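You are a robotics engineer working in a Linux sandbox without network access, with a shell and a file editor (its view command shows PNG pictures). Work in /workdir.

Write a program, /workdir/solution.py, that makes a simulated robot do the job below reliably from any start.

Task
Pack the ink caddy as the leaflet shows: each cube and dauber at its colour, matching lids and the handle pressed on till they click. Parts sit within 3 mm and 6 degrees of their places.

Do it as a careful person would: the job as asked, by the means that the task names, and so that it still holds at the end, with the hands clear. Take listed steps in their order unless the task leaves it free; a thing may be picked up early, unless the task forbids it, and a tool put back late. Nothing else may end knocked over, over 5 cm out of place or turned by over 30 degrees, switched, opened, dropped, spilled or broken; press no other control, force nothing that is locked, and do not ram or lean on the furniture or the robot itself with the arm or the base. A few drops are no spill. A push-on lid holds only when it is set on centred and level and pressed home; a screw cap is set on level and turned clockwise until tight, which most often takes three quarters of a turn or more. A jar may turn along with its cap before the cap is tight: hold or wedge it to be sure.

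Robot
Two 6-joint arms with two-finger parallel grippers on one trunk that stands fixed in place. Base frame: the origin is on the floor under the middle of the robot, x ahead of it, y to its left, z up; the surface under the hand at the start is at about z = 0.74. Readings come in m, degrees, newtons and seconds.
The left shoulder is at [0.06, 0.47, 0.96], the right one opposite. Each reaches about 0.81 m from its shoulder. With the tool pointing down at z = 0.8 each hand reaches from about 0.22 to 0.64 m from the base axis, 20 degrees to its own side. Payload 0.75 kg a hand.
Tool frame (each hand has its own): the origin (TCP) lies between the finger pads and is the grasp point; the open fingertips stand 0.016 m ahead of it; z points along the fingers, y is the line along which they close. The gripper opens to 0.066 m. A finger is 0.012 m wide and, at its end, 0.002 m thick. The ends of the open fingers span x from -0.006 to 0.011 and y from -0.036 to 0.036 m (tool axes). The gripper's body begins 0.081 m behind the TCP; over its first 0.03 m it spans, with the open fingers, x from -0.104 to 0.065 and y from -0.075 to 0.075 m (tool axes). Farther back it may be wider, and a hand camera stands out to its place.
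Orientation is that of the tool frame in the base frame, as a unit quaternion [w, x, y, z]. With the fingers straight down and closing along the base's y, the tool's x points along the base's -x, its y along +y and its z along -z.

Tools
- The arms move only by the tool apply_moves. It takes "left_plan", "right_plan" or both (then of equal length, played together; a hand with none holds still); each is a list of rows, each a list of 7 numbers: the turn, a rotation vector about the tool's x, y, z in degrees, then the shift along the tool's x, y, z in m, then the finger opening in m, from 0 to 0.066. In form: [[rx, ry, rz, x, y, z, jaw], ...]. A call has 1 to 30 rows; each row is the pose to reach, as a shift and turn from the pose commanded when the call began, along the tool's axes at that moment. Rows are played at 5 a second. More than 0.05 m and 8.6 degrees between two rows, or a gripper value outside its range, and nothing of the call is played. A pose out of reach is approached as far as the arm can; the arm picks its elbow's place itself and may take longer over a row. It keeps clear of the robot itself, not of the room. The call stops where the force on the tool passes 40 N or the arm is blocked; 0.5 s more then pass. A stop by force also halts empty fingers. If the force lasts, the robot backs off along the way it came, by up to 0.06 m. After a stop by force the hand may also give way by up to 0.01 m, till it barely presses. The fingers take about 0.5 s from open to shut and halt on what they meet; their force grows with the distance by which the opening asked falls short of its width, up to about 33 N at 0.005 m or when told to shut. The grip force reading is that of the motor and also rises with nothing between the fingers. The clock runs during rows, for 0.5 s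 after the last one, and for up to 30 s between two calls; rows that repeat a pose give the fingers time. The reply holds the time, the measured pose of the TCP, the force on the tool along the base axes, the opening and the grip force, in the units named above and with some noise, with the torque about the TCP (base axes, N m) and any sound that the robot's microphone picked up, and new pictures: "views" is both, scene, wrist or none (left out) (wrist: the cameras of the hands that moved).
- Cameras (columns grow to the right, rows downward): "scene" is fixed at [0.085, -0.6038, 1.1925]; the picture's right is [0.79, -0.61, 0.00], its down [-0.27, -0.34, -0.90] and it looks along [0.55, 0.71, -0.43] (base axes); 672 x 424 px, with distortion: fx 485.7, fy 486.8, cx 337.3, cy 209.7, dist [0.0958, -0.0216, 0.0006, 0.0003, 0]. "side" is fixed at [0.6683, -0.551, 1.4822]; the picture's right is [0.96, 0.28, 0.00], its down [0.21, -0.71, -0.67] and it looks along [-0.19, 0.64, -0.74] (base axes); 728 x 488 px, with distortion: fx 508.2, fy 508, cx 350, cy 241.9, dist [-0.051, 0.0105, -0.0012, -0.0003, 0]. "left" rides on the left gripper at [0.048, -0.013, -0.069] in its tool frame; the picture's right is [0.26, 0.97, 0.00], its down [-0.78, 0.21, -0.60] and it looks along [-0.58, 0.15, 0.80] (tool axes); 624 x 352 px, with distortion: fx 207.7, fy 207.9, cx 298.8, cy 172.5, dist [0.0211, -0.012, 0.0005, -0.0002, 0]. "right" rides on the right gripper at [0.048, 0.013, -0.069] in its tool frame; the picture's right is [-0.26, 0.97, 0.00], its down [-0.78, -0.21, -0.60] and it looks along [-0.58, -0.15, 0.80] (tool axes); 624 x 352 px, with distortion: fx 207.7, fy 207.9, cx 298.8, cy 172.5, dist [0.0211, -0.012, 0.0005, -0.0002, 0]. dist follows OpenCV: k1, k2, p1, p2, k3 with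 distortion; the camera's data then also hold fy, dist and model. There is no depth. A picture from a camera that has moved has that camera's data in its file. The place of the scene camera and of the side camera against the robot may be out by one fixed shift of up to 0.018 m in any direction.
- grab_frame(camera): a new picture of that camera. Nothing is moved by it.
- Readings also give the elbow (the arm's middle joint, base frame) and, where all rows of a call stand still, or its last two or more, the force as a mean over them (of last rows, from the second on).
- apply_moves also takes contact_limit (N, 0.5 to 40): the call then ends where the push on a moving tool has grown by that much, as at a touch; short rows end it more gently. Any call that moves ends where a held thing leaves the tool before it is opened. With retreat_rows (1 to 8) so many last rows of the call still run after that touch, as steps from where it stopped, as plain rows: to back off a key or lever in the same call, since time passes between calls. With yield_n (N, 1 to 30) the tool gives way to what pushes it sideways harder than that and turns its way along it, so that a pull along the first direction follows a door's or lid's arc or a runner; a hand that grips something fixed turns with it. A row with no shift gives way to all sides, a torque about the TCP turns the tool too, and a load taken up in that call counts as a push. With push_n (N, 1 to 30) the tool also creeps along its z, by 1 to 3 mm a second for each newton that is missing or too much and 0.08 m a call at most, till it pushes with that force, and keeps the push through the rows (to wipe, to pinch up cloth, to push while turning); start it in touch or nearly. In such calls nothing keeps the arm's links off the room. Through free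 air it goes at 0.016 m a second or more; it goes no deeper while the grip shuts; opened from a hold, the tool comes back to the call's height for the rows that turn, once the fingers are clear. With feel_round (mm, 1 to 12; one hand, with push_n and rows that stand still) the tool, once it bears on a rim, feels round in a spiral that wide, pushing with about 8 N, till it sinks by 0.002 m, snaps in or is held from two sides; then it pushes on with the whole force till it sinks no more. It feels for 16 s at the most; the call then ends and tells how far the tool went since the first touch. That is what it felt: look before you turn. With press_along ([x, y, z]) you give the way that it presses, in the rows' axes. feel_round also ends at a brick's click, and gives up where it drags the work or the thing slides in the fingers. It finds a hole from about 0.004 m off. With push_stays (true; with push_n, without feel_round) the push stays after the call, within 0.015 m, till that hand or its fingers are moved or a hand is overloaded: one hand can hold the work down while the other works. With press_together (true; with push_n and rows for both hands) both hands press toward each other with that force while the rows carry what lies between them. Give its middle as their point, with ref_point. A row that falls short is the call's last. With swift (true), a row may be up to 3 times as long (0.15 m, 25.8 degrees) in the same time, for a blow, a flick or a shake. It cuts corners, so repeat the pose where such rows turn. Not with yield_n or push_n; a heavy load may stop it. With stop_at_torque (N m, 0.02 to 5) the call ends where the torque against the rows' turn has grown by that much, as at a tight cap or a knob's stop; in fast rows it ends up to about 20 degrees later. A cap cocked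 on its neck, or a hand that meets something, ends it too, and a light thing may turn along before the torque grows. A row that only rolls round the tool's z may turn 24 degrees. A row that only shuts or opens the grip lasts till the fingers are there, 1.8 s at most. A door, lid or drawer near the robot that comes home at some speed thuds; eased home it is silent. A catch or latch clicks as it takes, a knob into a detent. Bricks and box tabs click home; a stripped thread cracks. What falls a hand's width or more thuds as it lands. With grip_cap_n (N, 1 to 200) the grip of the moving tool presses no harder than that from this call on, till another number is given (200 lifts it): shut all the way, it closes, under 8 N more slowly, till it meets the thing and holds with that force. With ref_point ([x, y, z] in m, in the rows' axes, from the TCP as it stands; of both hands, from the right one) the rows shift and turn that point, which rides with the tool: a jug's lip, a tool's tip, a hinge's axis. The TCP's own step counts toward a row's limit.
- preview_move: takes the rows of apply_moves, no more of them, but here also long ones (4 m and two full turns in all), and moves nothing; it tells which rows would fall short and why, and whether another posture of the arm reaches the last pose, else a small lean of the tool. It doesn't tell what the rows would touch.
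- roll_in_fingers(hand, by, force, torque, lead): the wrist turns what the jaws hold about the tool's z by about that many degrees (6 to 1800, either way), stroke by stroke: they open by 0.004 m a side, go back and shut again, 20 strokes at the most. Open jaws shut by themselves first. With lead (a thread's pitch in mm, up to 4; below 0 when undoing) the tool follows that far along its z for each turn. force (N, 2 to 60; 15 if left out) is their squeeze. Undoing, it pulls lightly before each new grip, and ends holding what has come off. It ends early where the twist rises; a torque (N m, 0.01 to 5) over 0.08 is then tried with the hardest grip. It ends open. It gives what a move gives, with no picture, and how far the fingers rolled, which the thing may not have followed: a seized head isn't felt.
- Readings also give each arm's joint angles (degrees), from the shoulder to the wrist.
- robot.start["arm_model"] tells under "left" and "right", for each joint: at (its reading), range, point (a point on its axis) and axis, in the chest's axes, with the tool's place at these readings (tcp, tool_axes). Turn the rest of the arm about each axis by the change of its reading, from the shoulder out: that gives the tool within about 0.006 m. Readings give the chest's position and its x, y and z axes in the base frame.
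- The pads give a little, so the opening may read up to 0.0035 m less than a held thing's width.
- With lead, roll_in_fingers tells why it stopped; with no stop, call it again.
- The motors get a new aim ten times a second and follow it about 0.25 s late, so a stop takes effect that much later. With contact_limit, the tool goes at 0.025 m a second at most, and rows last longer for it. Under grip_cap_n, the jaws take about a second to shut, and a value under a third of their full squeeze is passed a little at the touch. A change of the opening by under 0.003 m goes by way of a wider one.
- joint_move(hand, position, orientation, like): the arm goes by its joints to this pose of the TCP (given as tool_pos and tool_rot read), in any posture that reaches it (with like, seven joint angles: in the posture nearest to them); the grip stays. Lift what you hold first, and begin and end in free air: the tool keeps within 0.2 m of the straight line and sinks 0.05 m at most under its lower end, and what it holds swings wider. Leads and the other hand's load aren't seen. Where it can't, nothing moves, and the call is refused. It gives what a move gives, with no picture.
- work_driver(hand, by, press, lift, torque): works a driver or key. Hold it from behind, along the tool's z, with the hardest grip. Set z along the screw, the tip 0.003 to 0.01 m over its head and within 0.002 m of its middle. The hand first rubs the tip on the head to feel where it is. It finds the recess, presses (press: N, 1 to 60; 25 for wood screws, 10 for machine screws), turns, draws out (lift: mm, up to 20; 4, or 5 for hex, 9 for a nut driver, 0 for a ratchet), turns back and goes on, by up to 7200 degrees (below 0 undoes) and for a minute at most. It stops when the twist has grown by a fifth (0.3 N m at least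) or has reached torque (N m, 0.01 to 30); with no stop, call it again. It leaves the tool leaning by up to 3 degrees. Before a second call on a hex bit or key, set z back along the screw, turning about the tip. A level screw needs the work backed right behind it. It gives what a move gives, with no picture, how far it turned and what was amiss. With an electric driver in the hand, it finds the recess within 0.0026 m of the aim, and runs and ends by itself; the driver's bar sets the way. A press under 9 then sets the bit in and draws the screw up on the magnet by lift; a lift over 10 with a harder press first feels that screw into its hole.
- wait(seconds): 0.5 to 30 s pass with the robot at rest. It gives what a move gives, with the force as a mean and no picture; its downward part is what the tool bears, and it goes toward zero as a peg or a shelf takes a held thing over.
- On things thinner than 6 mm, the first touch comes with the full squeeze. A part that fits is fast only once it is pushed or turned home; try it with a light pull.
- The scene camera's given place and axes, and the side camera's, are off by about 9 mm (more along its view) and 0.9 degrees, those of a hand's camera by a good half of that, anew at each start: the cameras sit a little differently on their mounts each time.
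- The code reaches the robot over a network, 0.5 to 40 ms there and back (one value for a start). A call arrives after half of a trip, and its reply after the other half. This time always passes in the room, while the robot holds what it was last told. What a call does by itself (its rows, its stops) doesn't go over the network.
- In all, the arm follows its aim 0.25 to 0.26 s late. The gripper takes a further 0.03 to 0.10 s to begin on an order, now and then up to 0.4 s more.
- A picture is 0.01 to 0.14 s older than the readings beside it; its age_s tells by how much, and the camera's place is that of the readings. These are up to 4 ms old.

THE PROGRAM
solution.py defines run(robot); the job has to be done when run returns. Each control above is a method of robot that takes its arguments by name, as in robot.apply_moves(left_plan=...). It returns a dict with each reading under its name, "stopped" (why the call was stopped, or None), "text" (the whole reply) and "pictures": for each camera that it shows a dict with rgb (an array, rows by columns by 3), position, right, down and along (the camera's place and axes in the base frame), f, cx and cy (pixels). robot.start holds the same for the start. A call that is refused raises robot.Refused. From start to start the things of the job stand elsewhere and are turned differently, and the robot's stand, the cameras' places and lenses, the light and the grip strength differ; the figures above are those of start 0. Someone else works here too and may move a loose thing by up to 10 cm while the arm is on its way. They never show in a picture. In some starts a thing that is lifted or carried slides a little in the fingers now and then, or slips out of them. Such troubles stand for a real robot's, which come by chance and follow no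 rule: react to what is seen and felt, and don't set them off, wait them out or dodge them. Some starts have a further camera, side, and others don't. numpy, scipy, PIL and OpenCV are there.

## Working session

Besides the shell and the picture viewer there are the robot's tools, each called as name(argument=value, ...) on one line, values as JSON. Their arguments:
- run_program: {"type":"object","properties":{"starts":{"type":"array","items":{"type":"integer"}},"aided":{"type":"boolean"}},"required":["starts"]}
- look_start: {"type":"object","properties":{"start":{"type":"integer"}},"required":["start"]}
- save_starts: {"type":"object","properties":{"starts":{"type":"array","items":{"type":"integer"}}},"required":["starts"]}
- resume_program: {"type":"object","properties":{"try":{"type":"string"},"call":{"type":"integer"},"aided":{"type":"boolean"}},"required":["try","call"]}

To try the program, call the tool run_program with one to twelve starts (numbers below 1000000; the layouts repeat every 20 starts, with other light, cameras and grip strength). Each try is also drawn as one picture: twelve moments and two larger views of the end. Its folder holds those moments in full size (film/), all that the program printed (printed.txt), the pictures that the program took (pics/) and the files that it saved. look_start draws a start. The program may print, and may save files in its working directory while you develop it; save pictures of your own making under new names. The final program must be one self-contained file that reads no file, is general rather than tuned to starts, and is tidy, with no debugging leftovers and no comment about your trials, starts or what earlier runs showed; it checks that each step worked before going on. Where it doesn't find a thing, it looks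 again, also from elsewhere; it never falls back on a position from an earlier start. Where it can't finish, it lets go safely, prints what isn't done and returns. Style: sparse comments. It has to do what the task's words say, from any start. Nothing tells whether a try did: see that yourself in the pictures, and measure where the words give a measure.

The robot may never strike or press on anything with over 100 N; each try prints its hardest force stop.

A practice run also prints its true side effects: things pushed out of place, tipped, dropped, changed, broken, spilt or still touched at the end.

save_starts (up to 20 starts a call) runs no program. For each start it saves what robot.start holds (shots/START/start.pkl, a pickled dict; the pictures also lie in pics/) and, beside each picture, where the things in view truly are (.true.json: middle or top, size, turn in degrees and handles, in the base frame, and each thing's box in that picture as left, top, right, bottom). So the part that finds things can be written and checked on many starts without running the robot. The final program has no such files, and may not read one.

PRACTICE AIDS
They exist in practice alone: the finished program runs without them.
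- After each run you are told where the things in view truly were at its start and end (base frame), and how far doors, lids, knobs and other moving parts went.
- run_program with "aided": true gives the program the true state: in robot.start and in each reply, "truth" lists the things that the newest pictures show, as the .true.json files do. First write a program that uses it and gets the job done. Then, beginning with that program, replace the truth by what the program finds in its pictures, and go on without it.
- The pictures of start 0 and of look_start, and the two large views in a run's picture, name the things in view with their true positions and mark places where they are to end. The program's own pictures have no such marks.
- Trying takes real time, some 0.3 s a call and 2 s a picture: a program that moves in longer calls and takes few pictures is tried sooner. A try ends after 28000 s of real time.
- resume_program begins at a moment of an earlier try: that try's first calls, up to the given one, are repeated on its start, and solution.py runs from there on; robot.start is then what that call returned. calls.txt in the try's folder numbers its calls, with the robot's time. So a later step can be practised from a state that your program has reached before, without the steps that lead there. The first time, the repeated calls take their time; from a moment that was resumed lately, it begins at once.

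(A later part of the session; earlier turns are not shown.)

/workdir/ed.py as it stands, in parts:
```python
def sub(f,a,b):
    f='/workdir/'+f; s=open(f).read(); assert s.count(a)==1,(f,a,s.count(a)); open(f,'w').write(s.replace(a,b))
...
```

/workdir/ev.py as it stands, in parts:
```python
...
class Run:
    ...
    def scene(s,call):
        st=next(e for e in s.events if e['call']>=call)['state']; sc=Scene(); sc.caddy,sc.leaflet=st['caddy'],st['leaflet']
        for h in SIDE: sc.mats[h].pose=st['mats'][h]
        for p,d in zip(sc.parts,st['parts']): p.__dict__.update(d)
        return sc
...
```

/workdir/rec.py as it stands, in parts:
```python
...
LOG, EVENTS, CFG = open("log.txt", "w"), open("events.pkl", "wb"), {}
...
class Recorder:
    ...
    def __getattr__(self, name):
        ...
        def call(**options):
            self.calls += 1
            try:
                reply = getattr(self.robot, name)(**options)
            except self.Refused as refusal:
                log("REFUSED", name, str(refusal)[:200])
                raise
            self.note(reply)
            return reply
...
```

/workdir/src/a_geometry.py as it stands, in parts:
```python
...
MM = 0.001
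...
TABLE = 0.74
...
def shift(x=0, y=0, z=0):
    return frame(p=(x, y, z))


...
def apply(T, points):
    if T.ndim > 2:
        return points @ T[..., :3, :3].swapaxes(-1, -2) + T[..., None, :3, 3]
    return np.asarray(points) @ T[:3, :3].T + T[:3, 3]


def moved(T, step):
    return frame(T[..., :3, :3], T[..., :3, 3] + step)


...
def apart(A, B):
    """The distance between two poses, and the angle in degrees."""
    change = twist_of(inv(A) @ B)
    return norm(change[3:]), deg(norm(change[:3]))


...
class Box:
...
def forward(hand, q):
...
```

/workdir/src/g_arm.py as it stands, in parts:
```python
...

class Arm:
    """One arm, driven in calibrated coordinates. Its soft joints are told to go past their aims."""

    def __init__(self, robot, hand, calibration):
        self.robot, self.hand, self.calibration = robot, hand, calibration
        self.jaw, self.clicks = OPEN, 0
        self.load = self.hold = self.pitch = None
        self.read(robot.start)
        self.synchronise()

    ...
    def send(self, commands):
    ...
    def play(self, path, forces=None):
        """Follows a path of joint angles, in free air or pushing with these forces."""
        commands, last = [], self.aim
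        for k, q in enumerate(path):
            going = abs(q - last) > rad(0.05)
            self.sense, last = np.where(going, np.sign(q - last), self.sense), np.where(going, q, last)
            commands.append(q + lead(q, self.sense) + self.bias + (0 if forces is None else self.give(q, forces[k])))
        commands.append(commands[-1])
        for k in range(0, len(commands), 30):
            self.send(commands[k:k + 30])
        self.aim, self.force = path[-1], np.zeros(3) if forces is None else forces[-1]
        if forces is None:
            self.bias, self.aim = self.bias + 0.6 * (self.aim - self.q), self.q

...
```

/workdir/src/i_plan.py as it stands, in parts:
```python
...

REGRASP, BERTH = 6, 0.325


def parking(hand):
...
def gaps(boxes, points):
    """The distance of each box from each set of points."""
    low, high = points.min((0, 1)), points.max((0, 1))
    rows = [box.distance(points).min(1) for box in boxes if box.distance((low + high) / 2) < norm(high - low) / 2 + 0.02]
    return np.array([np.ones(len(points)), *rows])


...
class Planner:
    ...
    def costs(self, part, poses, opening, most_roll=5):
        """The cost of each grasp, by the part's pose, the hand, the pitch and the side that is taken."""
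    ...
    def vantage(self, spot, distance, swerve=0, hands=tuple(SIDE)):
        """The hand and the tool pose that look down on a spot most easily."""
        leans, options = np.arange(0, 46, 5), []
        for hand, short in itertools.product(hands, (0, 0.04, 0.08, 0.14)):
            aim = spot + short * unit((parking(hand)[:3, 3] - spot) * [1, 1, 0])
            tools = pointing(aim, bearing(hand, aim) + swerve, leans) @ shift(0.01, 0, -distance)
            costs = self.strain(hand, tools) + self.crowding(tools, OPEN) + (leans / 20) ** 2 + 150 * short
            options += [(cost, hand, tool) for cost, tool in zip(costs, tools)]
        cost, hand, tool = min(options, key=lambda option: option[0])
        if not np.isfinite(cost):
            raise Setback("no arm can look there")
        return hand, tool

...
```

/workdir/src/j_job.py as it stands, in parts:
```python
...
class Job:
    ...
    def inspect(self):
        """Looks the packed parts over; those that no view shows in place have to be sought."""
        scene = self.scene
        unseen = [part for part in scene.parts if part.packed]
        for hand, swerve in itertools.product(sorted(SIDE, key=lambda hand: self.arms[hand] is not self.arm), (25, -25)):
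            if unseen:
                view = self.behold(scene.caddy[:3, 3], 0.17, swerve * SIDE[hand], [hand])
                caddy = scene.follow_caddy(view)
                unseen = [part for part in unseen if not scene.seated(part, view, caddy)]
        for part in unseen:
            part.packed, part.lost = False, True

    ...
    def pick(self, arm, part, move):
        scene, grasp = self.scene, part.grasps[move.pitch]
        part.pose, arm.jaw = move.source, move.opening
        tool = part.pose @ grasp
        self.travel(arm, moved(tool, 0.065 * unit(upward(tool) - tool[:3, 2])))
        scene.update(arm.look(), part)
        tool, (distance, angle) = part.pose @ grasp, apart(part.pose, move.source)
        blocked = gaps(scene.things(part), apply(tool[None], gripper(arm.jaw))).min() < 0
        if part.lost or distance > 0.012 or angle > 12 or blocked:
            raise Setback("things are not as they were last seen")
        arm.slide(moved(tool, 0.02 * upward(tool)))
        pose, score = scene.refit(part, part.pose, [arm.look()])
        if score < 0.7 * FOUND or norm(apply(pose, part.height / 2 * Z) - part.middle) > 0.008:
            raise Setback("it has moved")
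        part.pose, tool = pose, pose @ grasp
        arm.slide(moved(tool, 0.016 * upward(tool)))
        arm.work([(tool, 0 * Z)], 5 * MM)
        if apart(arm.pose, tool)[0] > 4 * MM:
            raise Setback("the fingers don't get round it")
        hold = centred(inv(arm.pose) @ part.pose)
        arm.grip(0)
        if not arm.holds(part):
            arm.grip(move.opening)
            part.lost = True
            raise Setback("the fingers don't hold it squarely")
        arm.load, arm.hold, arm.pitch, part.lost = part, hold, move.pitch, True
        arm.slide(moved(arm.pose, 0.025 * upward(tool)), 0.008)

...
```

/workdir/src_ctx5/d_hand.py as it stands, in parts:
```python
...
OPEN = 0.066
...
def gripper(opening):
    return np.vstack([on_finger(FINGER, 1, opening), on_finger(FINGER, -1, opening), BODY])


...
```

```bash
cd /workdir; cat > e1.py <<'E'
from ed import *
sub('src/g_arm.py','''        commands.append(commands[-1])
        for k in range(0, len(commands), 30):
            self.send(commands[k:k + 30])
''','''        rows = [row for a, b in zip([self.command, *commands], [*commands, commands[-1]]) for row in stepped(self.hand, a, b)]
        for k in range(0, len(rows), 30):
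            self.send(rows[k:k + 30])
''')
sub('src/g_arm.py','''class Arm:
''','''def stepped(hand, start, end):
    """The way between two commands, in steps that a row can make."""
    distance, angle = apart(forward(hand, start), forward(hand, end))
    return np.linspace(start, end, int(max(distance / 0.046, angle / 8)) + 2)[1:]


class Arm:
''')
sub('src/j_job.py','''        unseen = [part for part in scene.parts if part.packed]
''','''        covered = [cube for cube, lid in zip(scene.cubes, scene.lids) if lid.packed]
        unseen = [part for part in scene.parts if part.packed and part not in covered]
''')
sub('src/j_job.py','''        if apart(arm.pose, tool)[0] > 4 * MM:
''','''        if apart(arm.pose, moved(tool, -MM * Z))[0] > 4.5 * MM:
''')
sub('src/i_plan.py','''REGRASP, BERTH = 6, 0.325
''','''REGRASP, BERTH = 6, 0.325
BACK = Box(shift(0.9, 0, TABLE), (0.22, 0.9, 0.11))
''')
sub('src/i_plan.py','''+ (leans / 20) ** 2 + 150 * short
''','''+ (leans / 20) ** 2 + 150 * short
            costs[gaps([BACK], apply(tools, gripper(OPEN))).min(0) < 0] = np.inf
''')
sub('rec.py','''            self.calls += 1
''','''            self.calls += 1
            if self.calls > CFG.get("most", 800):
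                raise RuntimeError("dev cut-off")
''')
E
python e1.py && ./mk.sh && cat mk.sh && cat src/b_vision.py src/c_caddy.py
```

```text
#!/bin/bash
# mk.sh: dev build (with logging);  mk.sh final: the plain program
cd /workdir
if [ "$1" = final ]; then cat src/[a-z]_*.py > solution.py; else cat src/[a-z]_*.py rec.py > solution.py; fi
python -m py_compile solution.py
# ---------------------------------------------------------------- pictures and edge fitting

DARK = -np.ones(3) / np.sqrt(3)
HUES = {"red": (-5, 12, 0.36), "orange": (22, 6, 0.56), "yellow": (48, 10, 0.45),
        "green": (114, 24, 0.25), "blue": (217, 14, 0.35), "purple": (265, 18, 0.3)}

# ranges of hue, saturation and brightness, relative to the caddy's white
SHADES = {"walnut": (2, 36, 0.22, 0.8, 0.03, 0.75), "wood": (17, 52, 0.22, 0.63, 0.08, 9), "black": (-360, 360, -1, 2, -1, 0.38), "white": (-360, 360, -1, 0.16, 0.4, 9),
          "paper": (-360, 360, -1, 0.1, 0.5, 9), "table": (148, 202, 0.07, 0.3, 0.2, 9), "felt": (205, 260, 0.04, 0.25, 0.2, 0.75)}
SHADES.update({name: (hue - by, hue + by, least, 2, 0.12, 9) for name, (hue, by, least) in HUES.items()})
SHADES.update({"pale " + name: (hue - by, hue + by + 5, 0.4 * least + 0.1, 2, 0.12, 9) for name, (hue, by, least) in HUES.items()})
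GLARING = {"pale orange", "pale yellow"}


def sample(image, pixels):
    grid = np.asarray(pixels, np.float32)
    values = cv2.remap(image, grid.reshape(len(grid), -1, 2), None, cv2.INTER_LINEAR)
    return values.reshape(*grid.shape[:-1], *image.shape[2:])


class View:
    """An undistorted wrist picture, with the joint angles and the opening at which it was taken."""

    def __init__(self, picture, hand, q, opening):
        self.hand, self.q, self.opening = hand, q, opening
        self.focal = np.array([picture["f"], picture.get("fy", picture["f"])])
        self.middle = np.array([picture["cx"], picture["cy"]])
        rgb = cv2.GaussianBlur(np.float32(picture["rgb"]), (0, 0), 0.55)
        lens = np.array([[self.focal[0], 0, self.middle[0]], [0, self.focal[1], self.middle[1]], [0, 0, 1]])
        grid, _ = cv2.initUndistortRectifyMap(lens, np.float64(picture.get("dist", np.zeros(5))), None, lens, rgb.shape[1::-1], cv2.CV_32FC2)
        self.rgb = np.maximum(cv2.remap(rgb, grid, None, cv2.INTER_CUBIC, borderMode=cv2.BORDER_REPLICATE), 0)
        self.free = np.float32(((grid > 1) & (grid < np.array(rgb.shape[1::-1]) - 2)).all(2))
        self.pose = self.tool = self.white = None
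        self.shades = {}

    def pixels(self, points):
        """Projects points given in the camera's frame."""
        return points[..., :2] / np.maximum(points[..., 2:], MM) * self.focal + self.middle

    def project(self, points):
        return self.pixels((points - self.pose[:3, 3]) @ self.pose[:3, :3])

    def on_plane(self, pixel, heights):
        ray = self.pose[:3, :3] @ np.r_[(pixel - self.middle) / self.focal, 1]
        return self.pose[:3, 3] + np.multiply.outer((heights - self.pose[2, 3]) / min(ray[2], -0.02), ray)

    def shows(self, points):
        return sample(self.free, self.project(np.atleast_2d(points))) > 0.99

    def shade(self, name):
        """How well each pixel has this colour, from 0 to 1."""
        if name not in self.shades:
            hue, saturation, value = cv2.split(cv2.cvtColor(self.rgb / np.float32(self.white), cv2.COLOR_RGB2HSV))
            hue[hue > 310] -= 360
            limits = list(SHADES[name])
            if name in GLARING:
                glare = self.rgb[..., 0] > 249
                limits[:3] = limits[0] + 5 * glare, limits[1] + 15 * glare, limits[2] - 0.1 * glare
            self.shades[name] = np.ones_like(hue)
            for level, low, high, soft in zip((hue, saturation, value), limits[::2], limits[1::2], (4, 0.08, 0.1)):
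                self.shades[name] *= np.clip(0.5 + np.minimum(level - low, high - level) / soft, 0, 1)
        return self.shades[name]

    def patches(self, name):
        """Middle and area of each patch of this colour."""
        mask = np.uint8(self.shade(name) * self.free > 0.5)
        mask = cv2.morphologyEx(cv2.morphologyEx(mask, cv2.MORPH_CLOSE, np.ones((5, 5))), cv2.MORPH_OPEN, np.ones((3, 3)))
        _, _, stats, middles = cv2.connectedComponentsWithStats(mask)
        return list(zip(middles[1:], stats[1:, cv2.CC_STAT_AREA]))


def table_grid(cell):
    return np.meshgrid(np.arange(0.12, 0.9, cell), np.arange(-0.6, 0.7, cell))


def match_pattern(image, cell, pattern, size, yaws):
    """The best place of a pattern in a picture of the table from above, for each yaw; the best of these first."""
    x, y = table_grid(cell)
    a, b = np.meshgrid(*[np.arange(-size, size + 1) * cell] * 2)
    matches = []
    for yaw in rad(yaws):
        kernel = pattern(a * np.cos(yaw) + b * np.sin(yaw), b * np.cos(yaw) - a * np.sin(yaw))
        score = cv2.filter2D(np.float32(image), -1, np.float32(kernel), borderType=cv2.BORDER_CONSTANT)
        best = np.unravel_index(score.argmax(), score.shape)
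        matches.append((score[best], flat(x[best], y[best], yaw)))
    return [pose for _, pose in sorted(matches, key=lambda match: -match[0])]


def edge_rows(points, along, inward, contrast):
    """Edge samples: place, direction, the way to the inner side, and the colour step going in."""
    return np.concatenate(np.broadcast_arrays(*map(np.atleast_2d, (points, along, inward, contrast))), 1).astype(float)


def edges_at(T, edges):
    return edge_rows(apply(T, edges[:, :3]), edges[:, 3:6] @ T[:3, :3].T, edges[:, 6:9] @ T[:3, :3].T, edges[:, 9:])


def line_edge(a, b, inward, contrast, count):
    a, b = np.asarray(a, float), np.asarray(b, float)
    return edge_rows(a + (b - a) * ((np.arange(count) + 0.8) / (count + 0.6))[:, None], unit(b - a), inward, contrast)


def circle_edge(centre, radius, contrast, count=16):
    a = np.arange(count) * 2 * np.pi / count
    out = np.c_[np.cos(a), np.sin(a), 0 * a]
    return edge_rows(centre + radius * out, np.cross(Z, out), -out, contrast)


def square_edges(centre, half_x, half_y, contrast, count):
    corners = centre + np.array([[1, 1, 0], [-1, 1, 0], [-1, -1, 0], [1, -1, 0]]) * [half_x, half_y, 0]
    return np.vstack([line_edge(a, b, unit(centre - (a + b) / 2), contrast, count)
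                      for a, b in zip(corners, np.roll(corners, -1, 0))])


def match_edges(view, T, edges, reach):
    """Seeks each edge across its line. Gives which are in view, their normals, the place found and its strength."""
    points = apply(T, edges[:, :3])
    at = view.pixels(points)
    along = view.pixels(points + 1e-4 * edges[:, 3:6] @ T[:3, :3].T) - at
    inward = view.pixels(points + 1e-4 * edges[:, 6:9] @ T[:3, :3].T) - at
    normal = unit(along[:, ::-1] * [-1, 1])
    normal *= np.where((normal * inward).sum(1) < 0, -1, 1)[:, None]
    steps = np.arange(-reach - 1, reach + 1.1, 0.5)
    track = at[:, None] + normal[:, None] * steps[:, None]
    colours = sample(view.rgb, track)
    outer, inner = colours[:, :3].mean(1) + 20, colours[:, -3:].mean((1, 2))
    gain = np.clip(110 / (inner + 10), 1, 3)[:, None] * outer.mean(1, keepdims=True) / outer
    level = (colours * (gain * edges[:, 9:])[:, None]).sum(2)
    free = sample(view.free, track) > 0.99
    slope = level[:, 2:] - level[:, :-2]
    before, here, after = slope[:, :-2], slope[:, 1:-1], slope[:, 2:]
    peaks = (here >= before) & (here >= after) & (here > 2.5) & free[:, :-4] & free[:, 4:]
    merit = peaks * np.sqrt(np.maximum(here, 0)) * np.exp(-0.5 * (steps[2:-2] / (0.7 * reach)) ** 2)
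    pick = np.arange(len(edges)), merit.argmax(1)
    a, b, c = before[pick], here[pick], after[pick]
    offset = steps[2:-2][pick[1]] + 0.25 * (a - c) / np.minimum(a - 2 * b + c, -1e-6)
    seen = free[:, len(steps) // 2] & (points[:, 2] > 0.015)
    return seen, normal, at + normal * offset[:, None], np.where(peaks[pick] & seen, b, 0)


class Fit:
    """A fitted pose, with the share and number of the model's visible edge samples that lie on real edges."""

    def __init__(self, pose, share=0.0, count=0.0, information=None, hidden=0.0):
        self.pose, self.share, self.count, self.information, self.hidden = pose, share, count, information, hidden


def fit_pose(views, model, pose, sigma, reaches=(6, 4, 3, 2, 2), others=(), prior=None):
    """Refines a pose on the views. The model gives its edge samples for an eye in its own frame."""
    prior = inv(pose if prior is None else prior)
    fit = Fit(pose)
    for reach in reaches:
        rows, misses, strengths, visible, hidden = [], [], [], 0, 0
        for view in views:
            eye = view.pose[:3, 3]
            edges = model(apply(inv(pose), eye))
            for box in others:
                behind = box.hides(apply(pose, edges[:, :3]), eye, MM)
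                edges, hidden = edges[~behind], hidden + behind.sum()
            if not len(edges):
                continue
            T = inv(view.pose) @ pose
            seen, normal, found, strength = match_edges(view, T, edges, reach)
            visible += seen.sum()
            use = strength > 0
            points, normal = edges[use, :3], normal[use]
            local = apply(T, points)
            at = view.pixels(local)
            by_shift = np.stack([((view.pixels(local + 1e-5 * T[:3, k]) - at) * normal).sum(1) for k in range(3)], 1) / 1e-5
            rows.append(np.c_[np.cross(points, by_shift), by_shift])
            misses.append(((found[use] - at) * normal).sum(1))
            strengths.append(np.minimum(strength[use] / 10, 1))
        if sum(map(len, misses)) < 8:
            return Fit(pose)
        J, miss, strength = np.vstack(rows), np.concatenate(misses), np.concatenate(strengths)
        off, step = twist_of(prior @ pose), np.zeros(6)
        for scale in np.array([0.5, 0.3, 0.2, 0.2]) * reach:
            weight = strength / (1 + ((miss - J @ step) / scale) ** 2) ** 2 / (0.4 * reach) ** 2
            information = J.T @ (J * weight[:, None])
            step = np.linalg.solve(information + np.diag(sigma ** -2.0), J.T @ (weight * miss) - off / sigma ** 2)
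        pose = pose @ twist(step)
        count = (strength * np.exp(-0.5 * ((miss - J @ step) / 0.7) ** 2)).sum()
        fit = Fit(pose, count / visible, count, information, hidden / (hidden + visible))
    return fit


# ---------------------------------------------------------------- the caddy

PITCH, DECK, SPINE, POCKET_FLOOR = 56 * MM, 20 * MM, 32 * MM, 14 * MM
SLOTS = [(column, row) for row in (1, -1) for column in (-1, 0, 1)]
CADDY_BOXES = [block(100, 82, 0, 20), block(98, 29, 20, 32)]


def pocket(slot, height=POCKET_FLOOR):
    return np.array([slot[0] * PITCH, slot[1] * 51 * MM, height])


def colour_bar(slot):
    return np.array([slot[0] * PITCH, slot[1] * 74.5 * MM, DECK])


def hole(slot, height=SPINE):
    return np.array([slot[0] * PITCH, slot[1] * 15 * MM, height])


def caddy_marks():
    rows = []
    for slot in SLOTS:
        rows += [square_edges(pocket(slot, DECK), 17.1 * MM, 17.1 * MM, DARK, 5), circle_edge(hole(slot), 11.3 * MM, DARK)]
        for s in (-1, 1):
            middle = colour_bar(slot) + s * 3.5 * MM * Y
            rows += [line_edge(middle - 13 * MM * X, middle + 13 * MM * X, -s * Y, DARK, 4),
                     edge_rows(colour_bar(slot) + s * 14.9 * MM * X, Y, -s * X, DARK)]
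    for s in (-1, 1):
        rows += [square_edges(np.array([s * 87 * MM, 0, SPINE]), 5.25 * MM, 7.25 * MM, DARK, 2),
                 line_edge((-0.09, s * 0.08, DECK), (0.09, s * 0.08, DECK), s * Y, DARK, 14)]
        rows += [line_edge((s * 0.098, t * 0.035, DECK), (s * 0.098, t * 0.075, DECK), s * X, DARK, 4) for t in (-1, 1)]
    return np.vstack(rows)


CADDY_MARKS = caddy_marks()


def caddy_edges(eye):
    behind = CADDY_BOXES[1].hides(CADDY_MARKS[:, :3], eye, 1.5 * MM)
    return CADDY_MARKS[~behind | (CADDY_MARKS[:, 2] > DECK + MM)]


def band_pass(image, valid):
    def blur(sigma):
        return cv2.GaussianBlur(image * valid, (0, 0), sigma) / (cv2.GaussianBlur(valid, (0, 0), sigma) + 1e-3)
    return np.tanh(3 * (blur(0.8) - blur(5))) * valid


def caddy_pattern(u, v):
    u, v = abs(u), abs(v)
    across = np.minimum(u, abs(u - PITCH))
    dark = (across < 0.017) & (abs(v - 0.051) < 0.017) | (np.hypot(across, v - 0.015) < 0.011)
    dark |= (across < 0.015) & (abs(v - 0.0745) < 0.0035)
    pattern = np.float32(np.where((u > 0.098) | (v > 0.08), -0.6, -1.0 * dark))
    return band_pass(pattern, np.ones_like(pattern))


def seek_caddy(view, last):
    """Finds the caddy anywhere in a view, turned by no more than a right angle from its last pose."""
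    x, y = table_grid(3 * MM)
    pixels = view.project(np.stack([x, y, 0 * x + TABLE + 0.024], -1))
    image = band_pass(np.log(sample(view.rgb.min(2), pixels) + 12), np.float32(sample(view.free, pixels) > 0.99))
    guesses = match_pattern(image, 3 * MM, caddy_pattern, 46, deg(yaw_of(last)) + np.arange(-90, 90, 5))
    fits = [fit_pose([view], caddy_edges, pose, spread(4, 15), (8, 6, 5, 4, 3, 2, 2)) for pose in guesses[:4]]
    return max(fits, key=lambda fit: fit.count)


def caddy_white(view, caddy):
    """The deck's colour in this view, from the spots that are least overexposed."""
    spots = [(u, v, 20) for u in (-88, -28, 28, 88) for v in (-72, -60, -45, 45, 60, 72)] + [(u, 0, 32) for u in (-72, -28, 28, 72)]
    spots = apply(caddy, np.array(spots) * MM)
    colours = sample(view.rgb, view.project(spots))[view.shows(spots)]
    usable = colours[np.argsort(colours.max(1))[:max(6, (colours.max(1) < 245).sum())]]
    return np.median(usable / usable.mean(1, keepdims=True), 0) * np.median(colours.mean(1))


def read_slots(views, caddy):
    """Which slot has which colour, from the bars and rings printed on the caddy."""
    ring = circle_edge(np.zeros(3), 10 * MM, DARK, 8)[:, :3]
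    votes = np.zeros((6, 6))
    for view, (i, colour), (j, slot) in itertools.product(views, enumerate(HUES), enumerate(SLOTS)):
        marks = apply(caddy, np.r_[colour_bar(slot) + np.outer(np.linspace(-10, 10, 8) * MM, X), hole(slot) + ring])
        votes[i, j] += sample(view.shade("pale " + colour) * view.free, view.project(marks)).sum()
    return {colour: SLOTS[j] for colour, j in zip(HUES, linear_sum_assignment(-votes)[1])}


# ---------------------------------------------------------------- the mats and the leaflet

MAT = 9 * MM
LIGHT = unit([1, 0.5, 0])
RACK, SOCKETS = block(14, 116, 9, 21.3, 70), [block(13.8, 12.1, 9, 24.5, 67.8, y) for y in (-87, 87)]
RACK_HOLES = np.array([(70, y, 21.3) for y in range(-100, 101, 40)]) * MM
LEAFLET = Box(frame(ry(rad(28))) @ shift(0.01, 0, 0.149), (0.014, 0.215, 0.155))


def top_edges(box, contrast, count):
    return square_edges(box.pose[:3, 3] + box.half * Z, *box.half[:2], contrast, count)


class Mat:
    """A felt mat with the wooden holders that are fixed on it."""

    def __init__(self, felt, holders, marks):
        self.felt, self.holders, self.pose = felt, holders, None
        self.marks = np.vstack([top_edges(felt, DARK, 25), *marks])

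    def edges(self, eye):
        return self.marks


def both_mats():
    holes = [circle_edge(spot, 8.5 * MM, DARK, 10) for spot in RACK_HOLES]
    return {"left": Mat(block(91.3, 129.5, -20, 9), [RACK], [top_edges(RACK, LIGHT, 14), *holes]),
            "right": Mat(block(96.5, 130, -20, 9), SOCKETS, [top_edges(box, LIGHT, 5) for box in SOCKETS])}


def against_table(views, name, height):
    """A picture from above that is 1 where the views show this colour and -1 where they show the table."""
    x, y = table_grid(4 * MM)
    total, count = 0, 0.5
    for view in views:
        pixels = view.project(np.stack([x, y, 0 * x + TABLE + height], -1))
        table, free = sample(view.shade("table"), pixels), sample(view.free, pixels)
        total, count = total + free * (sample(view.shade(name), pixels) * (1 - table) - table), count + free
    return total / count


def seek_mat(views, hand):
    def pattern(u, v):
        outside = np.maximum(abs(u) - 0.094, abs(v) - 0.13)
        return -np.sign(outside) * (abs(outside) < 0.02)
    image = against_table(views, "felt", MAT) * (SIDE[hand] * table_grid(4 * MM)[1] > 0)
    return match_pattern(image, 4 * MM, pattern, 45, np.arange(-44, 45, 2))[0]


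def seek_leaflet(views):
    def pattern(u, v):
        return np.where((u > 0) & (abs(v) < 0.21), 1, -1) * (abs(u) < 0.016) * (abs(v) < 0.226)
    return match_pattern(against_table(views, "paper", 0), 4 * MM, pattern, 60, np.arange(-30, 31, 1.5))[0]
```

run_program(starts=[20,21,22,23,25,27,35,38], aided=true)

```text
start 20: the program ran to its end; ended at 1571 s after 800 calls; force stops 0; side effects: none; picture: runs/024_start20/film.png
truly, at the start (base frame, m): weighted ink caddy middle [0.518, 0.055, 0.756], turned -90.0 degrees; red ink cube middle [0.41, 0.31, 0.755], turned 129.0 degrees; red dauber middle [0.763, 0.341, 0.764], turned -71.0 degrees; orange ink cube middle [0.523, 0.383, 0.759], turned -88.0 degrees; orange dauber middle [0.59, 0.272, 0.773], turned -88.0 degrees; yellow ink cube middle [0.454, 0.207, 0.759], turned -1.0 degrees; yellow dauber middle [0.588, 0.352, 0.773], turned -88.0 degrees; green ink cube middle [0.493, 0.267, 0.759], turned -20.0 degrees; green dauber middle [0.643, 0.207, 0.753], turned 134.0 degrees; blue ink cube middle [0.524, 0.33, 0.759], turned -88.0 degrees; blue dauber middle [0.604, 0.505, 0.764], turned 123.0 degrees; purple ink cube middle [0.407, 0.457, 0.756], turned 43.0 degrees; purple dauber middle [0.639, 0.35, 0.748], turned -84.0 degrees; red lid middle [0.515, -0.271, 0.754], turned 75.0 degrees; orange lid middle [0.428, -0.295, 0.752], turned -80.0 degrees; yellow lid middle [0.578, -0.082, 0.752], turned -153.0 degrees
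truly, at the end (base frame, m): weighted ink caddy middle [0.324, 0.027, 0.756], turned -86.0 degrees; red ink cube middle [0.372, 0.087, 0.764], turned -176.0 degrees; orange ink cube middle [0.375, 0.03, 0.764], turned 4.0 degrees; orange dauber middle [0.339, 0.028, 0.784], turned -129.0 degrees; yellow ink cube middle [0.379, -0.025, 0.764], turned 4.0 degrees; yellow dauber middle [0.342, -0.028, 0.784], turned -130.0 degrees; green ink cube middle [0.269, 0.08, 0.764], turned 4.0 degrees; green dauber middle [0.306, 0.083, 0.784], turned -125.0 degrees; blue ink cube middle [0.274, 0.024, 0.764], turned -86.0 degrees; blue dauber middle [0.309, 0.027, 0.784], turned 124.0 degrees; purple ink cube middle [0.277, -0.032, 0.764], turned 94.0 degrees; purple dauber middle [0.313, -0.029, 0.784], turned -63.0 degrees; red lid middle [0.372, 0.087, 0.774], turned 94.0 degrees; orange lid middle [0.375, 0.03, 0.774], turned 94.0 degrees; yellow lid middle [0.379, -0.025, 0.774], turned -176.0 degrees; green lid middle [0.269, 0.08, 0.774], turned -86.0 degrees
yellow lid, it isn't firmly in its place
red dauber, it is not to be seen
red dauber, it is not to be seen
red dauber, it is not to be seen
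red dauber, it is not to be seen
red dauber, it is not to be seen
red dauber, it is not to be seen
red dauber, it is not to be seen
red dauber, it is not to be seen
red dauber, it is not to be seen
red dauber, it is not to be seen
ents)
    ~~~~~~^^^^^^^^^^^^
  File "solution.py", line 1935, in outer
    result = inner(*a, **k)
  File "solution.py", line 1798, in advance
    self.search(part)
    ~~~~~~~~~~~^^^^^^
  File "solution.py", line 1935, in outer
    result = inner(*a, **k)
  File "solution.py", line 1601, in search
    view = self.behold(spot, 0.16, 20 * np.sign(spot[1]))
  File "solution.py", line 1520, in behold
    return arm.look()
           ~~~~~~~~^^
  File "solution.py", line 1935, in outer
    result = inner(*a, **k)
  File "solution.py", line 1083, in look
    view = self.picture()
  File "solution.py", line 1080, in picture
    return View(self.robot.grab_frame(camera=self.hand)["pictures"][self.hand], self.hand, self.q, self.opening)
                ~~~~~~~~~~~~~~~~~~~~~^^^^^^^^^^^^^^^^^^
  File "solution.py", line 1895, in call
    raise RuntimeError("dev cut-off")
RuntimeError: dev cut-off

start 21: the program ran to its end; ended at 1002 s after 509 calls; force stops 0; side effects: none; picture: runs/024_start21/film.png
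truly, at the start (base frame, m): weighted ink caddy middle [0.544, 0.035, 0.756], turned 175.0 degrees; red ink cube middle [0.468, 0.312, 0.759], turned -90.0 degrees; red dauber middle [0.607, 0.466, 0.748], turned 1.0 degrees; orange ink cube middle [0.531, 0.416, 0.759], turned 114.0 degrees; orange dauber middle [0.596, 0.252, 0.773], turned -90.0 degrees; yellow ink cube middle [0.504, 0.176, 0.757], turned -166.0 degrees; yellow dauber middle [0.596, 0.332, 0.773], turned -90.0 degrees; green ink cube middle [0.532, 0.24, 0.759], turned -90.0 degrees; green dauber middle [0.651, 0.28, 0.764], turned 127.0 degrees; blue ink cube middle [0.529, 0.3, 0.759], turned -103.0 degrees; blue dauber middle [0.691, 0.37, 0.764], turned 116.0 degrees; purple ink cube middle [0.423, 0.42, 0.756], turned 17.0 degrees; purple dauber middle [0.73, 0.312, 0.764], turned -131.0 degrees; red lid middle [0.557, -0.31, 0.754], turned -94.0 degrees; orange lid middle [0.28, -0.251, 0.745], turned 109.0 degrees; yellow lid middle [0.571, -0.137, 0.754], turned -23.0 degrees
truly, at the end (base frame, m): weighted ink caddy middle [0.332, 0.018, 0.756], turned -169.0 degrees; red ink cube middle [0.397, -0.021, 0.764], turned -169.0 degrees; red dauber middle [0.389, 0.015, 0.784], turned -97.0 degrees; orange ink cube middle [0.342, -0.032, 0.764], turned 12.0 degrees; orange dauber middle [0.335, 0.003, 0.784], turned -140.0 degrees; yellow ink cube middle [0.287, -0.043, 0.764], turned -169.0 degrees; yellow dauber middle [0.28, -0.008, 0.784], turned -154.0 degrees; green ink cube middle [0.377, 0.078, 0.764], turned -169.0 degrees; green dauber middle [0.384, 0.044, 0.784], turned 63.0 degrees; blue ink cube middle [0.322, 0.068, 0.764], turned -169.0 degrees; blue dauber middle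 [0.329, 0.033, 0.784], turned 53.0 degrees; purple ink cube middle [0.267, 0.057, 0.764], turned -79.0 degrees; purple dauber middle [0.275, 0.023, 0.784], turned 150.0 degrees; red lid middle [0.397, -0.021, 0.774], turned 11.0 degrees; orange lid middle [0.342, -0.032, 0.774], turned -168.0 degrees; yellow lid middle [0.287, -0.043, 0.774], turned 101.0 degrees
yellow cube, it isn't firmly in its place
red dauber, the fingers don't get round it
orange dauber, it isn't firmly in its place
The caddy is packed.

start 22: the program ran to its end; ended at 1745 s after 800 calls; force stops 0; side effects: none; picture: runs/024_start22/film.png
truly, at the start (base frame, m): weighted ink caddy middle [0.519, 0.04, 0.756], turned -86.0 degrees; red ink cube middle [0.442, 0.333, 0.759], turned 67.0 degrees; red dauber middle [0.657, 0.409, 0.764], turned 117.0 degrees; orange ink cube middle [0.499, 0.436, 0.759], turned 75.0 degrees; orange dauber middle [0.584, 0.176, 0.748], turned 180.0 degrees; yellow ink cube middle [0.426, 0.256, 0.756], turned -179.0 degrees; yellow dauber middle [0.572, 0.358, 0.773], turned 10.0 degrees; green ink cube middle [0.534, 0.258, 0.759], turned -90.0 degrees; green dauber middle [0.62, 0.207, 0.773], turned 100.0 degrees; blue ink cube middle [0.526, 0.359, 0.759], turned -74.0 degrees; blue dauber middle [0.598, 0.43, 0.773], turned -90.0 degrees; purple ink cube middle [0.416, 0.439, 0.754], turned -81.0 degrees; purple dauber middle [0.598, 0.31, 0.773], turned -90.0 degrees; red lid middle [0.546, -0.305, 0.754], turned -88.0 degrees; orange lid middle [0.45, -0.355, 0.753], turned 147.0 degrees; yellow lid middle [0.559, -0.127, 0.754], turned 40.0 degrees
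truly, at the end (base frame, m): weighted ink caddy middle [0.326, 0.009, 0.756], turned -83.0 degrees; red ink cube middle [0.37, 0.071, 0.764], turned 97.0 degrees; red dauber middle [0.334, 0.067, 0.784], turned 64.0 degrees; orange ink cube middle [0.376, 0.015, 0.764], turned 97.0 degrees; orange dauber middle [0.34, 0.011, 0.784], turned 86.0 degrees; yellow ink cube middle [0.383, -0.04, 0.764], turned 7.0 degrees; yellow dauber middle [0.348, -0.044, 0.784], turned -26.0 degrees; green ink cube middle [0.269, 0.059, 0.764], turned -83.0 degrees; green dauber middle [0.314, 0.057, 0.786], turned 154.0 degrees; blue ink cube middle [0.276, 0.003, 0.764], turned -83.0 degrees; blue dauber middle [0.311, 0.008, 0.784], turned -111.0 degrees; purple ink cube middle [0.282, -0.052, 0.764], turned -83.0 degrees; purple dauber middle [0.318, -0.048, 0.784], turned -83.0 degrees; red lid middle [0.37, 0.071, 0.774], turned -83.0 degrees; orange lid middle [0.376, 0.015, 0.774], turned -173.0 degrees; yellow lid middle [0.383, -0.04, 0.774], turned 7.0 degrees
orange lid, things are not as they were last seen
yellow lid, the caddy is not where it was
orange dauber, the fingers don't get round it
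orange dauber, the fingers don't get round it
orange dauber, the fingers don't get round it
orange dauber, the fingers don't get round it
green dauber, it isn't firmly in its place
green dauber, things are not as they were last seen
green dauber, things are not as they were last seen
green dauber, things are not as they were last seen
purple dauber, things are not as they were last seen
green dauber, things are not as they were last seen
elf.search(part)
    ~~~~~~~~~~~^^^^^^
  File "solution.py", line 1935, in outer
    result = inner(*a, **k)
  File "solution.py", line 1601, in search
    view = self.behold(spot, 0.16, 20 * np.sign(spot[1]))
  File "solution.py", line 1519, in behold
    self.travel(arm, tool)
    ~~~~~~~~~~~^^^^^^^^^^^
  File "solution.py", line 1501, in travel
    arm.play(arm.line(start, ends[0]) + path + arm.line(ends[1], T))
    ~~~~~~~~^^^^^^^^^^^^^^^^^^^^^^^^^^^^^^^^^^^^^^^^^^^^^^^^^^^^^^^^
  File "solution.py", line 1037, in play
    self.send(rows[k:k + 30])
    ~~~~~~~~~^^^^^^^^^^^^^^^^
  File "solution.py", line 1016, in send
    self.read(self.robot.apply_moves(**{f"{self.hand}_plan": rows}, views="none"))
              ~~~~~~~~~~~~~~~~~~~~~~^^^^^^^^^^^^^^^^^^^^^^^^^^^^^^^^^^^^^^^^^^^^^
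  File "solution.py", line 1895, in call
    raise RuntimeError("dev cut-off")
RuntimeError: dev cut-off

start 23: the program ran to its end; ended at 1039 s after 567 calls; force stops 0; side effects: none; picture: runs/024_start23/film.png
truly, at the start (base frame, m): weighted ink caddy middle [0.498, 0.048, 0.756], turned 171.0 degrees; red ink cube middle [0.412, 0.304, 0.75], turned 0.0 degrees; red dauber middle [0.598, 0.39, 0.773], turned -90.0 degrees; orange ink cube middle [0.553, 0.411, 0.759], turned -19.0 degrees; orange dauber middle [0.645, 0.211, 0.764], turned -17.0 degrees; yellow ink cube middle [0.41, 0.235, 0.75], turned -36.0 degrees; yellow dauber middle [0.659, 0.292, 0.764], turned 58.0 degrees; green ink cube middle [0.517, 0.222, 0.759], turned -104.0 degrees; green dauber middle [0.647, 0.254, 0.764], turned -5.0 degrees; blue ink cube middle [0.497, 0.347, 0.759], turned -46.0 degrees; blue dauber middle [0.653, 0.444, 0.748], turned -93.0 degrees; purple ink cube middle [0.411, 0.389, 0.75], turned -159.0 degrees; purple dauber middle [0.569, 0.324, 0.773], turned 124.0 degrees; red lid middle [0.534, -0.292, 0.754], turned -90.0 degrees; orange lid middle [0.49, -0.354, 0.753], turned -35.0 degrees; yellow lid middle [0.549, -0.128, 0.754], turned 139.0 degrees
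truly, at the end (base frame, m): weighted ink caddy middle [0.328, 0.022, 0.756], turned 174.0 degrees; red ink cube middle [0.379, -0.035, 0.764], turned -96.0 degrees; red dauber middle [0.382, 0.002, 0.784], turned -142.0 degrees; orange ink cube middle [0.323, -0.028, 0.764], turned -96.0 degrees; orange dauber middle [0.326, 0.007, 0.784], turned -85.0 degrees; yellow ink cube middle [0.267, -0.024, 0.764], turned -96.0 degrees; yellow dauber middle [0.271, 0.013, 0.784], turned -10.0 degrees; green ink cube middle [0.39, 0.067, 0.764], turned 174.0 degrees; green dauber middle [0.385, 0.03, 0.784], turned -72.0 degrees; blue ink cube middle [0.334, 0.073, 0.764], turned -96.0 degrees; blue dauber middle [0.329, 0.037, 0.784], turned 100.0 degrees; purple ink cube middle [0.278, 0.078, 0.764], turned 83.0 degrees; purple dauber middle [0.274, 0.043, 0.784], turned 42.0 degrees; red lid middle [0.379, -0.035, 0.774], turned -6.0 degrees; orange lid middle [0.323, -0.028, 0.774], turned -6.0 degrees; yellow lid middle [0.266, -0.024, 0.773], turned -96.0 degrees
purple lid, it doesn't go in
handle, it isn't firmly in its place
The caddy is packed.

start 25: the program ran to its end; ended at 602 s after 296 calls; force stops 0; side effects: none; picture: runs/024_start25/film.png
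truly, at the start (base frame, m): weighted ink caddy middle [0.507, 0.002, 0.756], turned -89.0 degrees; red ink cube middle [0.473, 0.256, 0.759], turned -20.0 degrees; red dauber middle [0.598, 0.34, 0.773], turned -90.0 degrees; orange ink cube middle [0.544, 0.341, 0.759], turned -47.0 degrees; orange dauber middle [0.621, 0.136, 0.764], turned -150.0 degrees; yellow ink cube middle [0.362, 0.175, 0.75], turned 138.0 degrees; yellow dauber middle [0.598, 0.3, 0.773], turned -90.0 degrees; green ink cube middle [0.509, 0.154, 0.759], turned 70.0 degrees; green dauber middle [0.575, 0.153, 0.773], turned 57.0 degrees; blue ink cube middle [0.534, 0.28, 0.759], turned -90.0 degrees; blue dauber middle [0.564, 0.406, 0.773], turned -28.0 degrees; purple ink cube middle [0.419, 0.357, 0.755], turned -167.0 degrees; purple dauber middle [0.65, 0.227, 0.748], turned -91.0 degrees; red lid middle [0.536, -0.338, 0.754], turned -96.0 degrees; orange lid middle [0.385, -0.327, 0.745], turned 26.0 degrees; yellow lid middle [0.55, -0.148, 0.754], turned 88.0 degrees
truly, at the end (base frame, m): weighted ink caddy middle [0.335, 0.01, 0.756], turned -88.0 degrees; red ink cube middle [0.385, 0.067, 0.764], turned 1.0 degrees; red dauber middle [0.598, 0.34, 0.773], turned -90.0 degrees; orange ink cube middle [0.386, 0.011, 0.764], turned 2.0 degrees; orange dauber middle [0.621, 0.136, 0.764], turned -150.0 degrees; yellow ink cube middle [0.388, -0.045, 0.764], turned -178.0 degrees; yellow dauber middle [0.598, 0.3, 0.773], turned -90.0 degrees; green ink cube middle [0.388, 0.201, 0.75], turned 148.0 degrees; green dauber middle [0.575, 0.153, 0.773], turned 57.0 degrees; blue ink cube middle [0.284, 0.008, 0.764], turned -88.0 degrees; blue dauber middle [0.564, 0.406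, 0.773], turned -28.0 degrees; purple ink cube middle [0.285, -0.048, 0.764], turned -178.0 degrees; purple dauber middle [0.65, 0.227, 0.748], turned -91.0 degrees; red lid middle [0.536, -0.338, 0.754], turned -96.0 degrees; orange lid middle [0.385, -0.327, 0.745], turned 26.0 degrees; yellow lid middle [0.55, -0.148, 0.754], turned 88.0 degrees
green cube, it has slipped
green cube, it has slipped
green cube, it has slipped
green cube, it has slipped
blue cube, it has slipped
blue cube, it has slipped
blue cube, it has slipped
blue cube, it has slipped
purple cube, it has slipped
purple cube, it has slipped
purple cube, it has slipped
purple cube, it has slipped
green cube, it has slipped
green cube, it has slipped
green cube, it has slipped
green cube, it has slipped
blue cube, it has slipped
blue cube, it has slipped
blue cube, it has slipped
blue cube, it has slipped
purple cube, it has slipped
purple cube, it has slipped
purple cube, it has slipped
purple cube, it has slipped
green cube, it has slipped
green cube, it has slipped
green cube, it has slipped
green cube, it has slipped
blue cube, it has slipped
blue cube, it has slipped
blue cube, the left arm was stopped: stopped in row 9 (left hand): the held thing left the tool; the commanded pose is now the measured one
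Not packed: green cube, red lid, orange lid, yellow lid, green lid, blue lid, purple lid, red dauber, orange dauber, yellow dauber, green dauber, blue dauber, purple dauber, handle

start 27: the program ran to its end; ended at 1693 s after 800 calls; force stops 0; side effects: none; picture: runs/024_start27/film.png
truly, at the start (base frame, m): weighted ink caddy middle [0.531, 0.058, 0.756], turned 85.0 degrees; red ink cube middle [0.405, 0.346, 0.75], turned 150.0 degrees; red dauber middle [0.65, 0.374, 0.748], turned -90.0 degrees; orange ink cube middle [0.533, 0.45, 0.759], turned 82.0 degrees; orange dauber middle [0.563, 0.267, 0.773], turned 122.0 degrees; yellow ink cube middle [0.402, 0.253, 0.75], turned 115.0 degrees; yellow dauber middle [0.647, 0.3, 0.764], turned 159.0 degrees; green ink cube middle [0.506, 0.211, 0.759], turned 1.0 degrees; green dauber middle [0.655, 0.234, 0.748], turned 96.0 degrees; blue ink cube middle [0.534, 0.33, 0.759], turned -90.0 degrees; blue dauber middle [0.599, 0.483, 0.764], turned -125.0 degrees; purple ink cube middle [0.472, 0.432, 0.759], turned -62.0 degrees; purple dauber middle [0.598, 0.31, 0.773], turned -90.0 degrees; red lid middle [0.491, -0.389, 0.745], turned 145.0 degrees; orange lid middle [0.424, -0.314, 0.751], turned 147.0 degrees; yellow lid middle [0.543, -0.144, 0.754], turned -92.0 degrees
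truly, at the end (base frame, m): weighted ink caddy middle [0.327, 0.04, 0.756], turned 86.0 degrees; red ink cube middle [0.273, -0.013, 0.764], turned 177.0 degrees; red dauber middle [0.308, -0.015, 0.784], turned 10.0 degrees; orange ink cube middle [0.277, 0.043, 0.764], turned 87.0 degrees; orange dauber middle [0.312, 0.041, 0.784], turned 104.0 degrees; yellow ink cube middle [0.281, 0.098, 0.764], turned 176.0 degrees; yellow dauber middle [0.316, 0.097, 0.784], turned 139.0 degrees; green ink cube middle [0.375, -0.019, 0.764], turned -4.0 degrees; green dauber middle [0.338, -0.017, 0.784], turned -118.0 degrees; blue ink cube middle [0.379, 0.036, 0.764], turned -94.0 degrees; blue dauber middle [0.342, 0.039, 0.784], turned -127.0 degrees; purple ink cube middle [0.382, 0.093, 0.764], turned -94.0 degrees; purple dauber middle [0.345, 0.095, 0.784], turned -79.0 degrees; red lid middle [0.273, -0.013, 0.774], turned 176.0 degrees; orange lid middle [0.277, 0.043, 0.774], turned 177.0 degrees; yellow lid middle [0.281, 0.098, 0.774], turned -3.0 degrees
purple lid, the caddy is not where it was
green dauber, it isn't firmly in its place
green dauber, it is not to be seen
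blue dauber, it isn't firmly in its place
green dauber, it is not to be seen
green dauber, it is not to be seen
green dauber, it is not to be seen
green dauber, it is not to be seen
green dauber, it is not to be seen
ents)
    ~~~~~~^^^^^^^^^^^^
  File "solution.py", line 1935, in outer
    result = inner(*a, **k)
  File "solution.py", line 1798, in advance
    self.search(part)
    ~~~~~~~~~~~^^^^^^
  File "solution.py", line 1935, in outer
    result = inner(*a, **k)
  File "solution.py", line 1601, in search
    view = self.behold(spot, 0.16, 20 * np.sign(spot[1]))
  File "solution.py", line 1520, in behold
    return arm.look()
           ~~~~~~~~^^
  File "solution.py", line 1935, in outer
    result = inner(*a, **k)
  File "solution.py", line 1083, in look
    view = self.picture()
  File "solution.py", line 1080, in picture
    return View(self.robot.grab_frame(camera=self.hand)["pictures"][self.hand], self.hand, self.q, self.opening)
                ~~~~~~~~~~~~~~~~~~~~~^^^^^^^^^^^^^^^^^^
  File "solution.py", line 1895, in call
    raise RuntimeError("dev cut-off")
RuntimeError: dev cut-off

start 35: the program ran to its end; ended at 1751 s after 800 calls; force stops 0; side effects: none; picture: runs/024_start35/film.png
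truly, at the start (base frame, m): weighted ink caddy middle [0.518, 0.014, 0.756], turned -95.0 degrees; red ink cube middle [0.449, 0.278, 0.759], turned -77.0 degrees; red dauber middle [0.502, 0.48, 0.764], turned -48.0 degrees; orange ink cube middle [0.406, 0.445, 0.75], turned 153.0 degrees; orange dauber middle [0.598, 0.22, 0.773], turned -90.0 degrees; yellow ink cube middle [0.47, 0.208, 0.759], turned -90.0 degrees; yellow dauber middle [0.656, 0.372, 0.764], turned 134.0 degrees; green ink cube middle [0.534, 0.208, 0.759], turned -90.0 degrees; green dauber middle [0.65, 0.242, 0.764], turned 176.0 degrees; blue ink cube middle [0.506, 0.295, 0.759], turned -111.0 degrees; blue dauber middle [0.721, 0.309, 0.764], turned -36.0 degrees; purple ink cube middle [0.455, 0.356, 0.759], turned -94.0 degrees; purple dauber middle [0.56, 0.257, 0.773], turned -153.0 degrees; red lid middle [0.584, -0.352, 0.754], turned 2.0 degrees; orange lid middle [0.473, -0.347, 0.754], turned 84.0 degrees; yellow lid middle [0.513, -0.182, 0.754], turned 132.0 degrees
truly, at the end (base frame, m): weighted ink caddy middle [0.324, 0.026, 0.756], turned -94.0 degrees; red ink cube middle [0.379, 0.079, 0.764], turned -94.0 degrees; red dauber middle [0.343, 0.081, 0.784], turned -82.0 degrees; orange ink cube middle [0.376, 0.023, 0.764], turned 176.0 degrees; orange dauber middle [0.339, 0.026, 0.784], turned -124.0 degrees; yellow ink cube middle [0.371, -0.033, 0.764], turned -94.0 degrees; yellow dauber middle [0.335, -0.03, 0.784], turned 86.0 degrees; green ink cube middle [0.278, 0.086, 0.764], turned -94.0 degrees; green dauber middle [0.313, 0.084, 0.784], turned -175.0 degrees; blue ink cube middle [0.273, 0.03, 0.764], turned -94.0 degrees; blue dauber middle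 [0.309, 0.028, 0.784], turned -26.0 degrees; purple ink cube middle [0.27, -0.027, 0.764], turned -94.0 degrees; purple dauber middle [0.305, -0.028, 0.784], turned -157.0 degrees; red lid middle [0.379, 0.079, 0.774], turned 86.0 degrees; orange lid middle [0.376, 0.023, 0.774], turned 86.0 degrees; yellow lid middle [0.371, -0.033, 0.774], turned 86.0 degrees
red dauber, it isn't firmly in its place
handle, it isn't firmly in its place
orange dauber, it is not to be seen
orange dauber, it is not to be seen
orange dauber, it is not to be seen
yellow dauber, it is not to be seen
yellow dauber, it is not to be seen
yellow dauber, it is not to be seen
hold(spot, 0.16, 20 * np.sign(spot[1]))
  File "solution.py", line 1517, in behold
    arm = self.use(hand)
  File "solution.py", line 1511, in use
    self.park(arm)
    ~~~~~~~~~^^^^^
  File "solution.py", line 1505, in park
    self.travel(arm, parking(arm.hand))
    ~~~~~~~~~~~^^^^^^^^^^^^^^^^^^^^^^^^
  File "solution.py", line 1501, in travel
    arm.play(arm.line(start, ends[0]) + path + arm.line(ends[1], T))
    ~~~~~~~~^^^^^^^^^^^^^^^^^^^^^^^^^^^^^^^^^^^^^^^^^^^^^^^^^^^^^^^^
  File "solution.py", line 1037, in play
    self.send(rows[k:k + 30])
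    ~~~~~~~~~^^^^^^^^^^^^^^^^
  File "solution.py", line 1016, in send
    self.read(self.robot.apply_moves(**{f"{self.hand}_plan": rows}, views="none"))
              ~~~~~~~~~~~~~~~~~~~~~~^^^^^^^^^^^^^^^^^^^^^^^^^^^^^^^^^^^^^^^^^^^^^
  File "solution.py", line 1895, in call
    raise RuntimeError("dev cut-off")
RuntimeError: dev cut-off

start 38: the program ran to its end; ended at 1722 s after 800 calls; force stops 0; side effects: none; picture: runs/024_start38/film.png
truly, at the start (base frame, m): weighted ink caddy middle [0.497, 0.048, 0.756], turned -85.0 degrees; red ink cube middle [0.478, 0.291, 0.759], turned -137.0 degrees; red dauber middle [0.659, 0.431, 0.764], turned -156.0 degrees; orange ink cube middle [0.513, 0.411, 0.759], turned -161.0 degrees; orange dauber middle [0.598, 0.27, 0.773], turned -90.0 degrees; yellow ink cube middle [0.326, 0.227, 0.75], turned -23.0 degrees; yellow dauber middle [0.575, 0.318, 0.773], turned -118.0 degrees; green ink cube middle [0.534, 0.258, 0.759], turned -90.0 degrees; green dauber middle [0.649, 0.194, 0.764], turned 40.0 degrees; blue ink cube middle [0.534, 0.33, 0.759], turned -90.0 degrees; blue dauber middle [0.571, 0.527, 0.764], turned 94.0 degrees; purple ink cube middle [0.44, 0.44, 0.759], turned 90.0 degrees; purple dauber middle [0.652, 0.346, 0.764], turned 145.0 degrees; red lid middle [0.56, -0.311, 0.754], turned -138.0 degrees; orange lid middle [0.422, -0.314, 0.745], turned -70.0 degrees; yellow lid middle [0.541, -0.135, 0.754], turned -89.0 degrees
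truly, at the end (base frame, m): weighted ink caddy middle [0.325, 0.041, 0.756], turned -84.0 degrees; red ink cube middle [0.37, 0.101, 0.764], turned -84.0 degrees; red dauber middle [0.335, 0.098, 0.784], turned 167.0 degrees; orange ink cube middle [0.376, 0.046, 0.764], turned -174.0 degrees; orange dauber middle [0.339, 0.043, 0.784], turned -114.0 degrees; yellow ink cube middle [0.381, -0.01, 0.764], turned 5.0 degrees; yellow dauber middle [0.345, -0.013, 0.784], turned -157.0 degrees; green ink cube middle [0.269, 0.091, 0.764], turned -84.0 degrees; green dauber middle [0.304, 0.096, 0.784], turned 61.0 degrees; blue ink cube middle [0.274, 0.035, 0.764], turned -84.0 degrees; blue dauber middle [0.31, 0.039, 0.784], turned 100.0 degrees; purple ink cube middle [0.28, -0.019, 0.764], turned 96.0 degrees; purple dauber middle [0.315, -0.016, 0.784], turned 151.0 degrees; red lid middle [0.37, 0.101, 0.774], turned -84.0 degrees; orange lid middle [0.376, 0.046, 0.774], turned -85.0 degrees; yellow lid middle [0.381, -0.01, 0.774], turned -84.0 degrees
orange dauber, it is not to be seen
orange dauber, it is not to be seen
orange dauber, it is not to be seen
yellow dauber, it is not to be seen
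yellow dauber, it is not to be seen
yellow dauber, it is not to be seen
orange dauber, it is not to be seen
orange dauber, it is not to be seen
y", line 1851, in pack
    self.attempt(self.advance, part)
    ~~~~~~~~~~~~^^^^^^^^^^^^^^^^^^^^
  File "solution.py", line 1829, in attempt
    self.withdraw()
    ~~~~~~~~~~~~~^^
  File "solution.py", line 1820, in withdraw
    arm.slide(moved(arm.pose, 0.035 * upward(arm.pose)), 0.01)
    ~~~~~~~~~^^^^^^^^^^^^^^^^^^^^^^^^^^^^^^^^^^^^^^^^^^^^^^^^^
  File "solution.py", line 1048, in slide
    self.play(self.line(self.target, T, step))
    ~~~~~~~~~^^^^^^^^^^^^^^^^^^^^^^^^^^^^^^^^^
  File "solution.py", line 1037, in play
    self.send(rows[k:k + 30])
    ~~~~~~~~~^^^^^^^^^^^^^^^^
  File "solution.py", line 1016, in send
    self.read(self.robot.apply_moves(**{f"{self.hand}_plan": rows}, views="none"))
              ~~~~~~~~~~~~~~~~~~~~~~^^^^^^^^^^^^^^^^^^^^^^^^^^^^^^^^^^^^^^^^^^^^^
  File "solution.py", line 1895, in call
    raise RuntimeError("dev cut-off")
RuntimeError: dev cut-off
```

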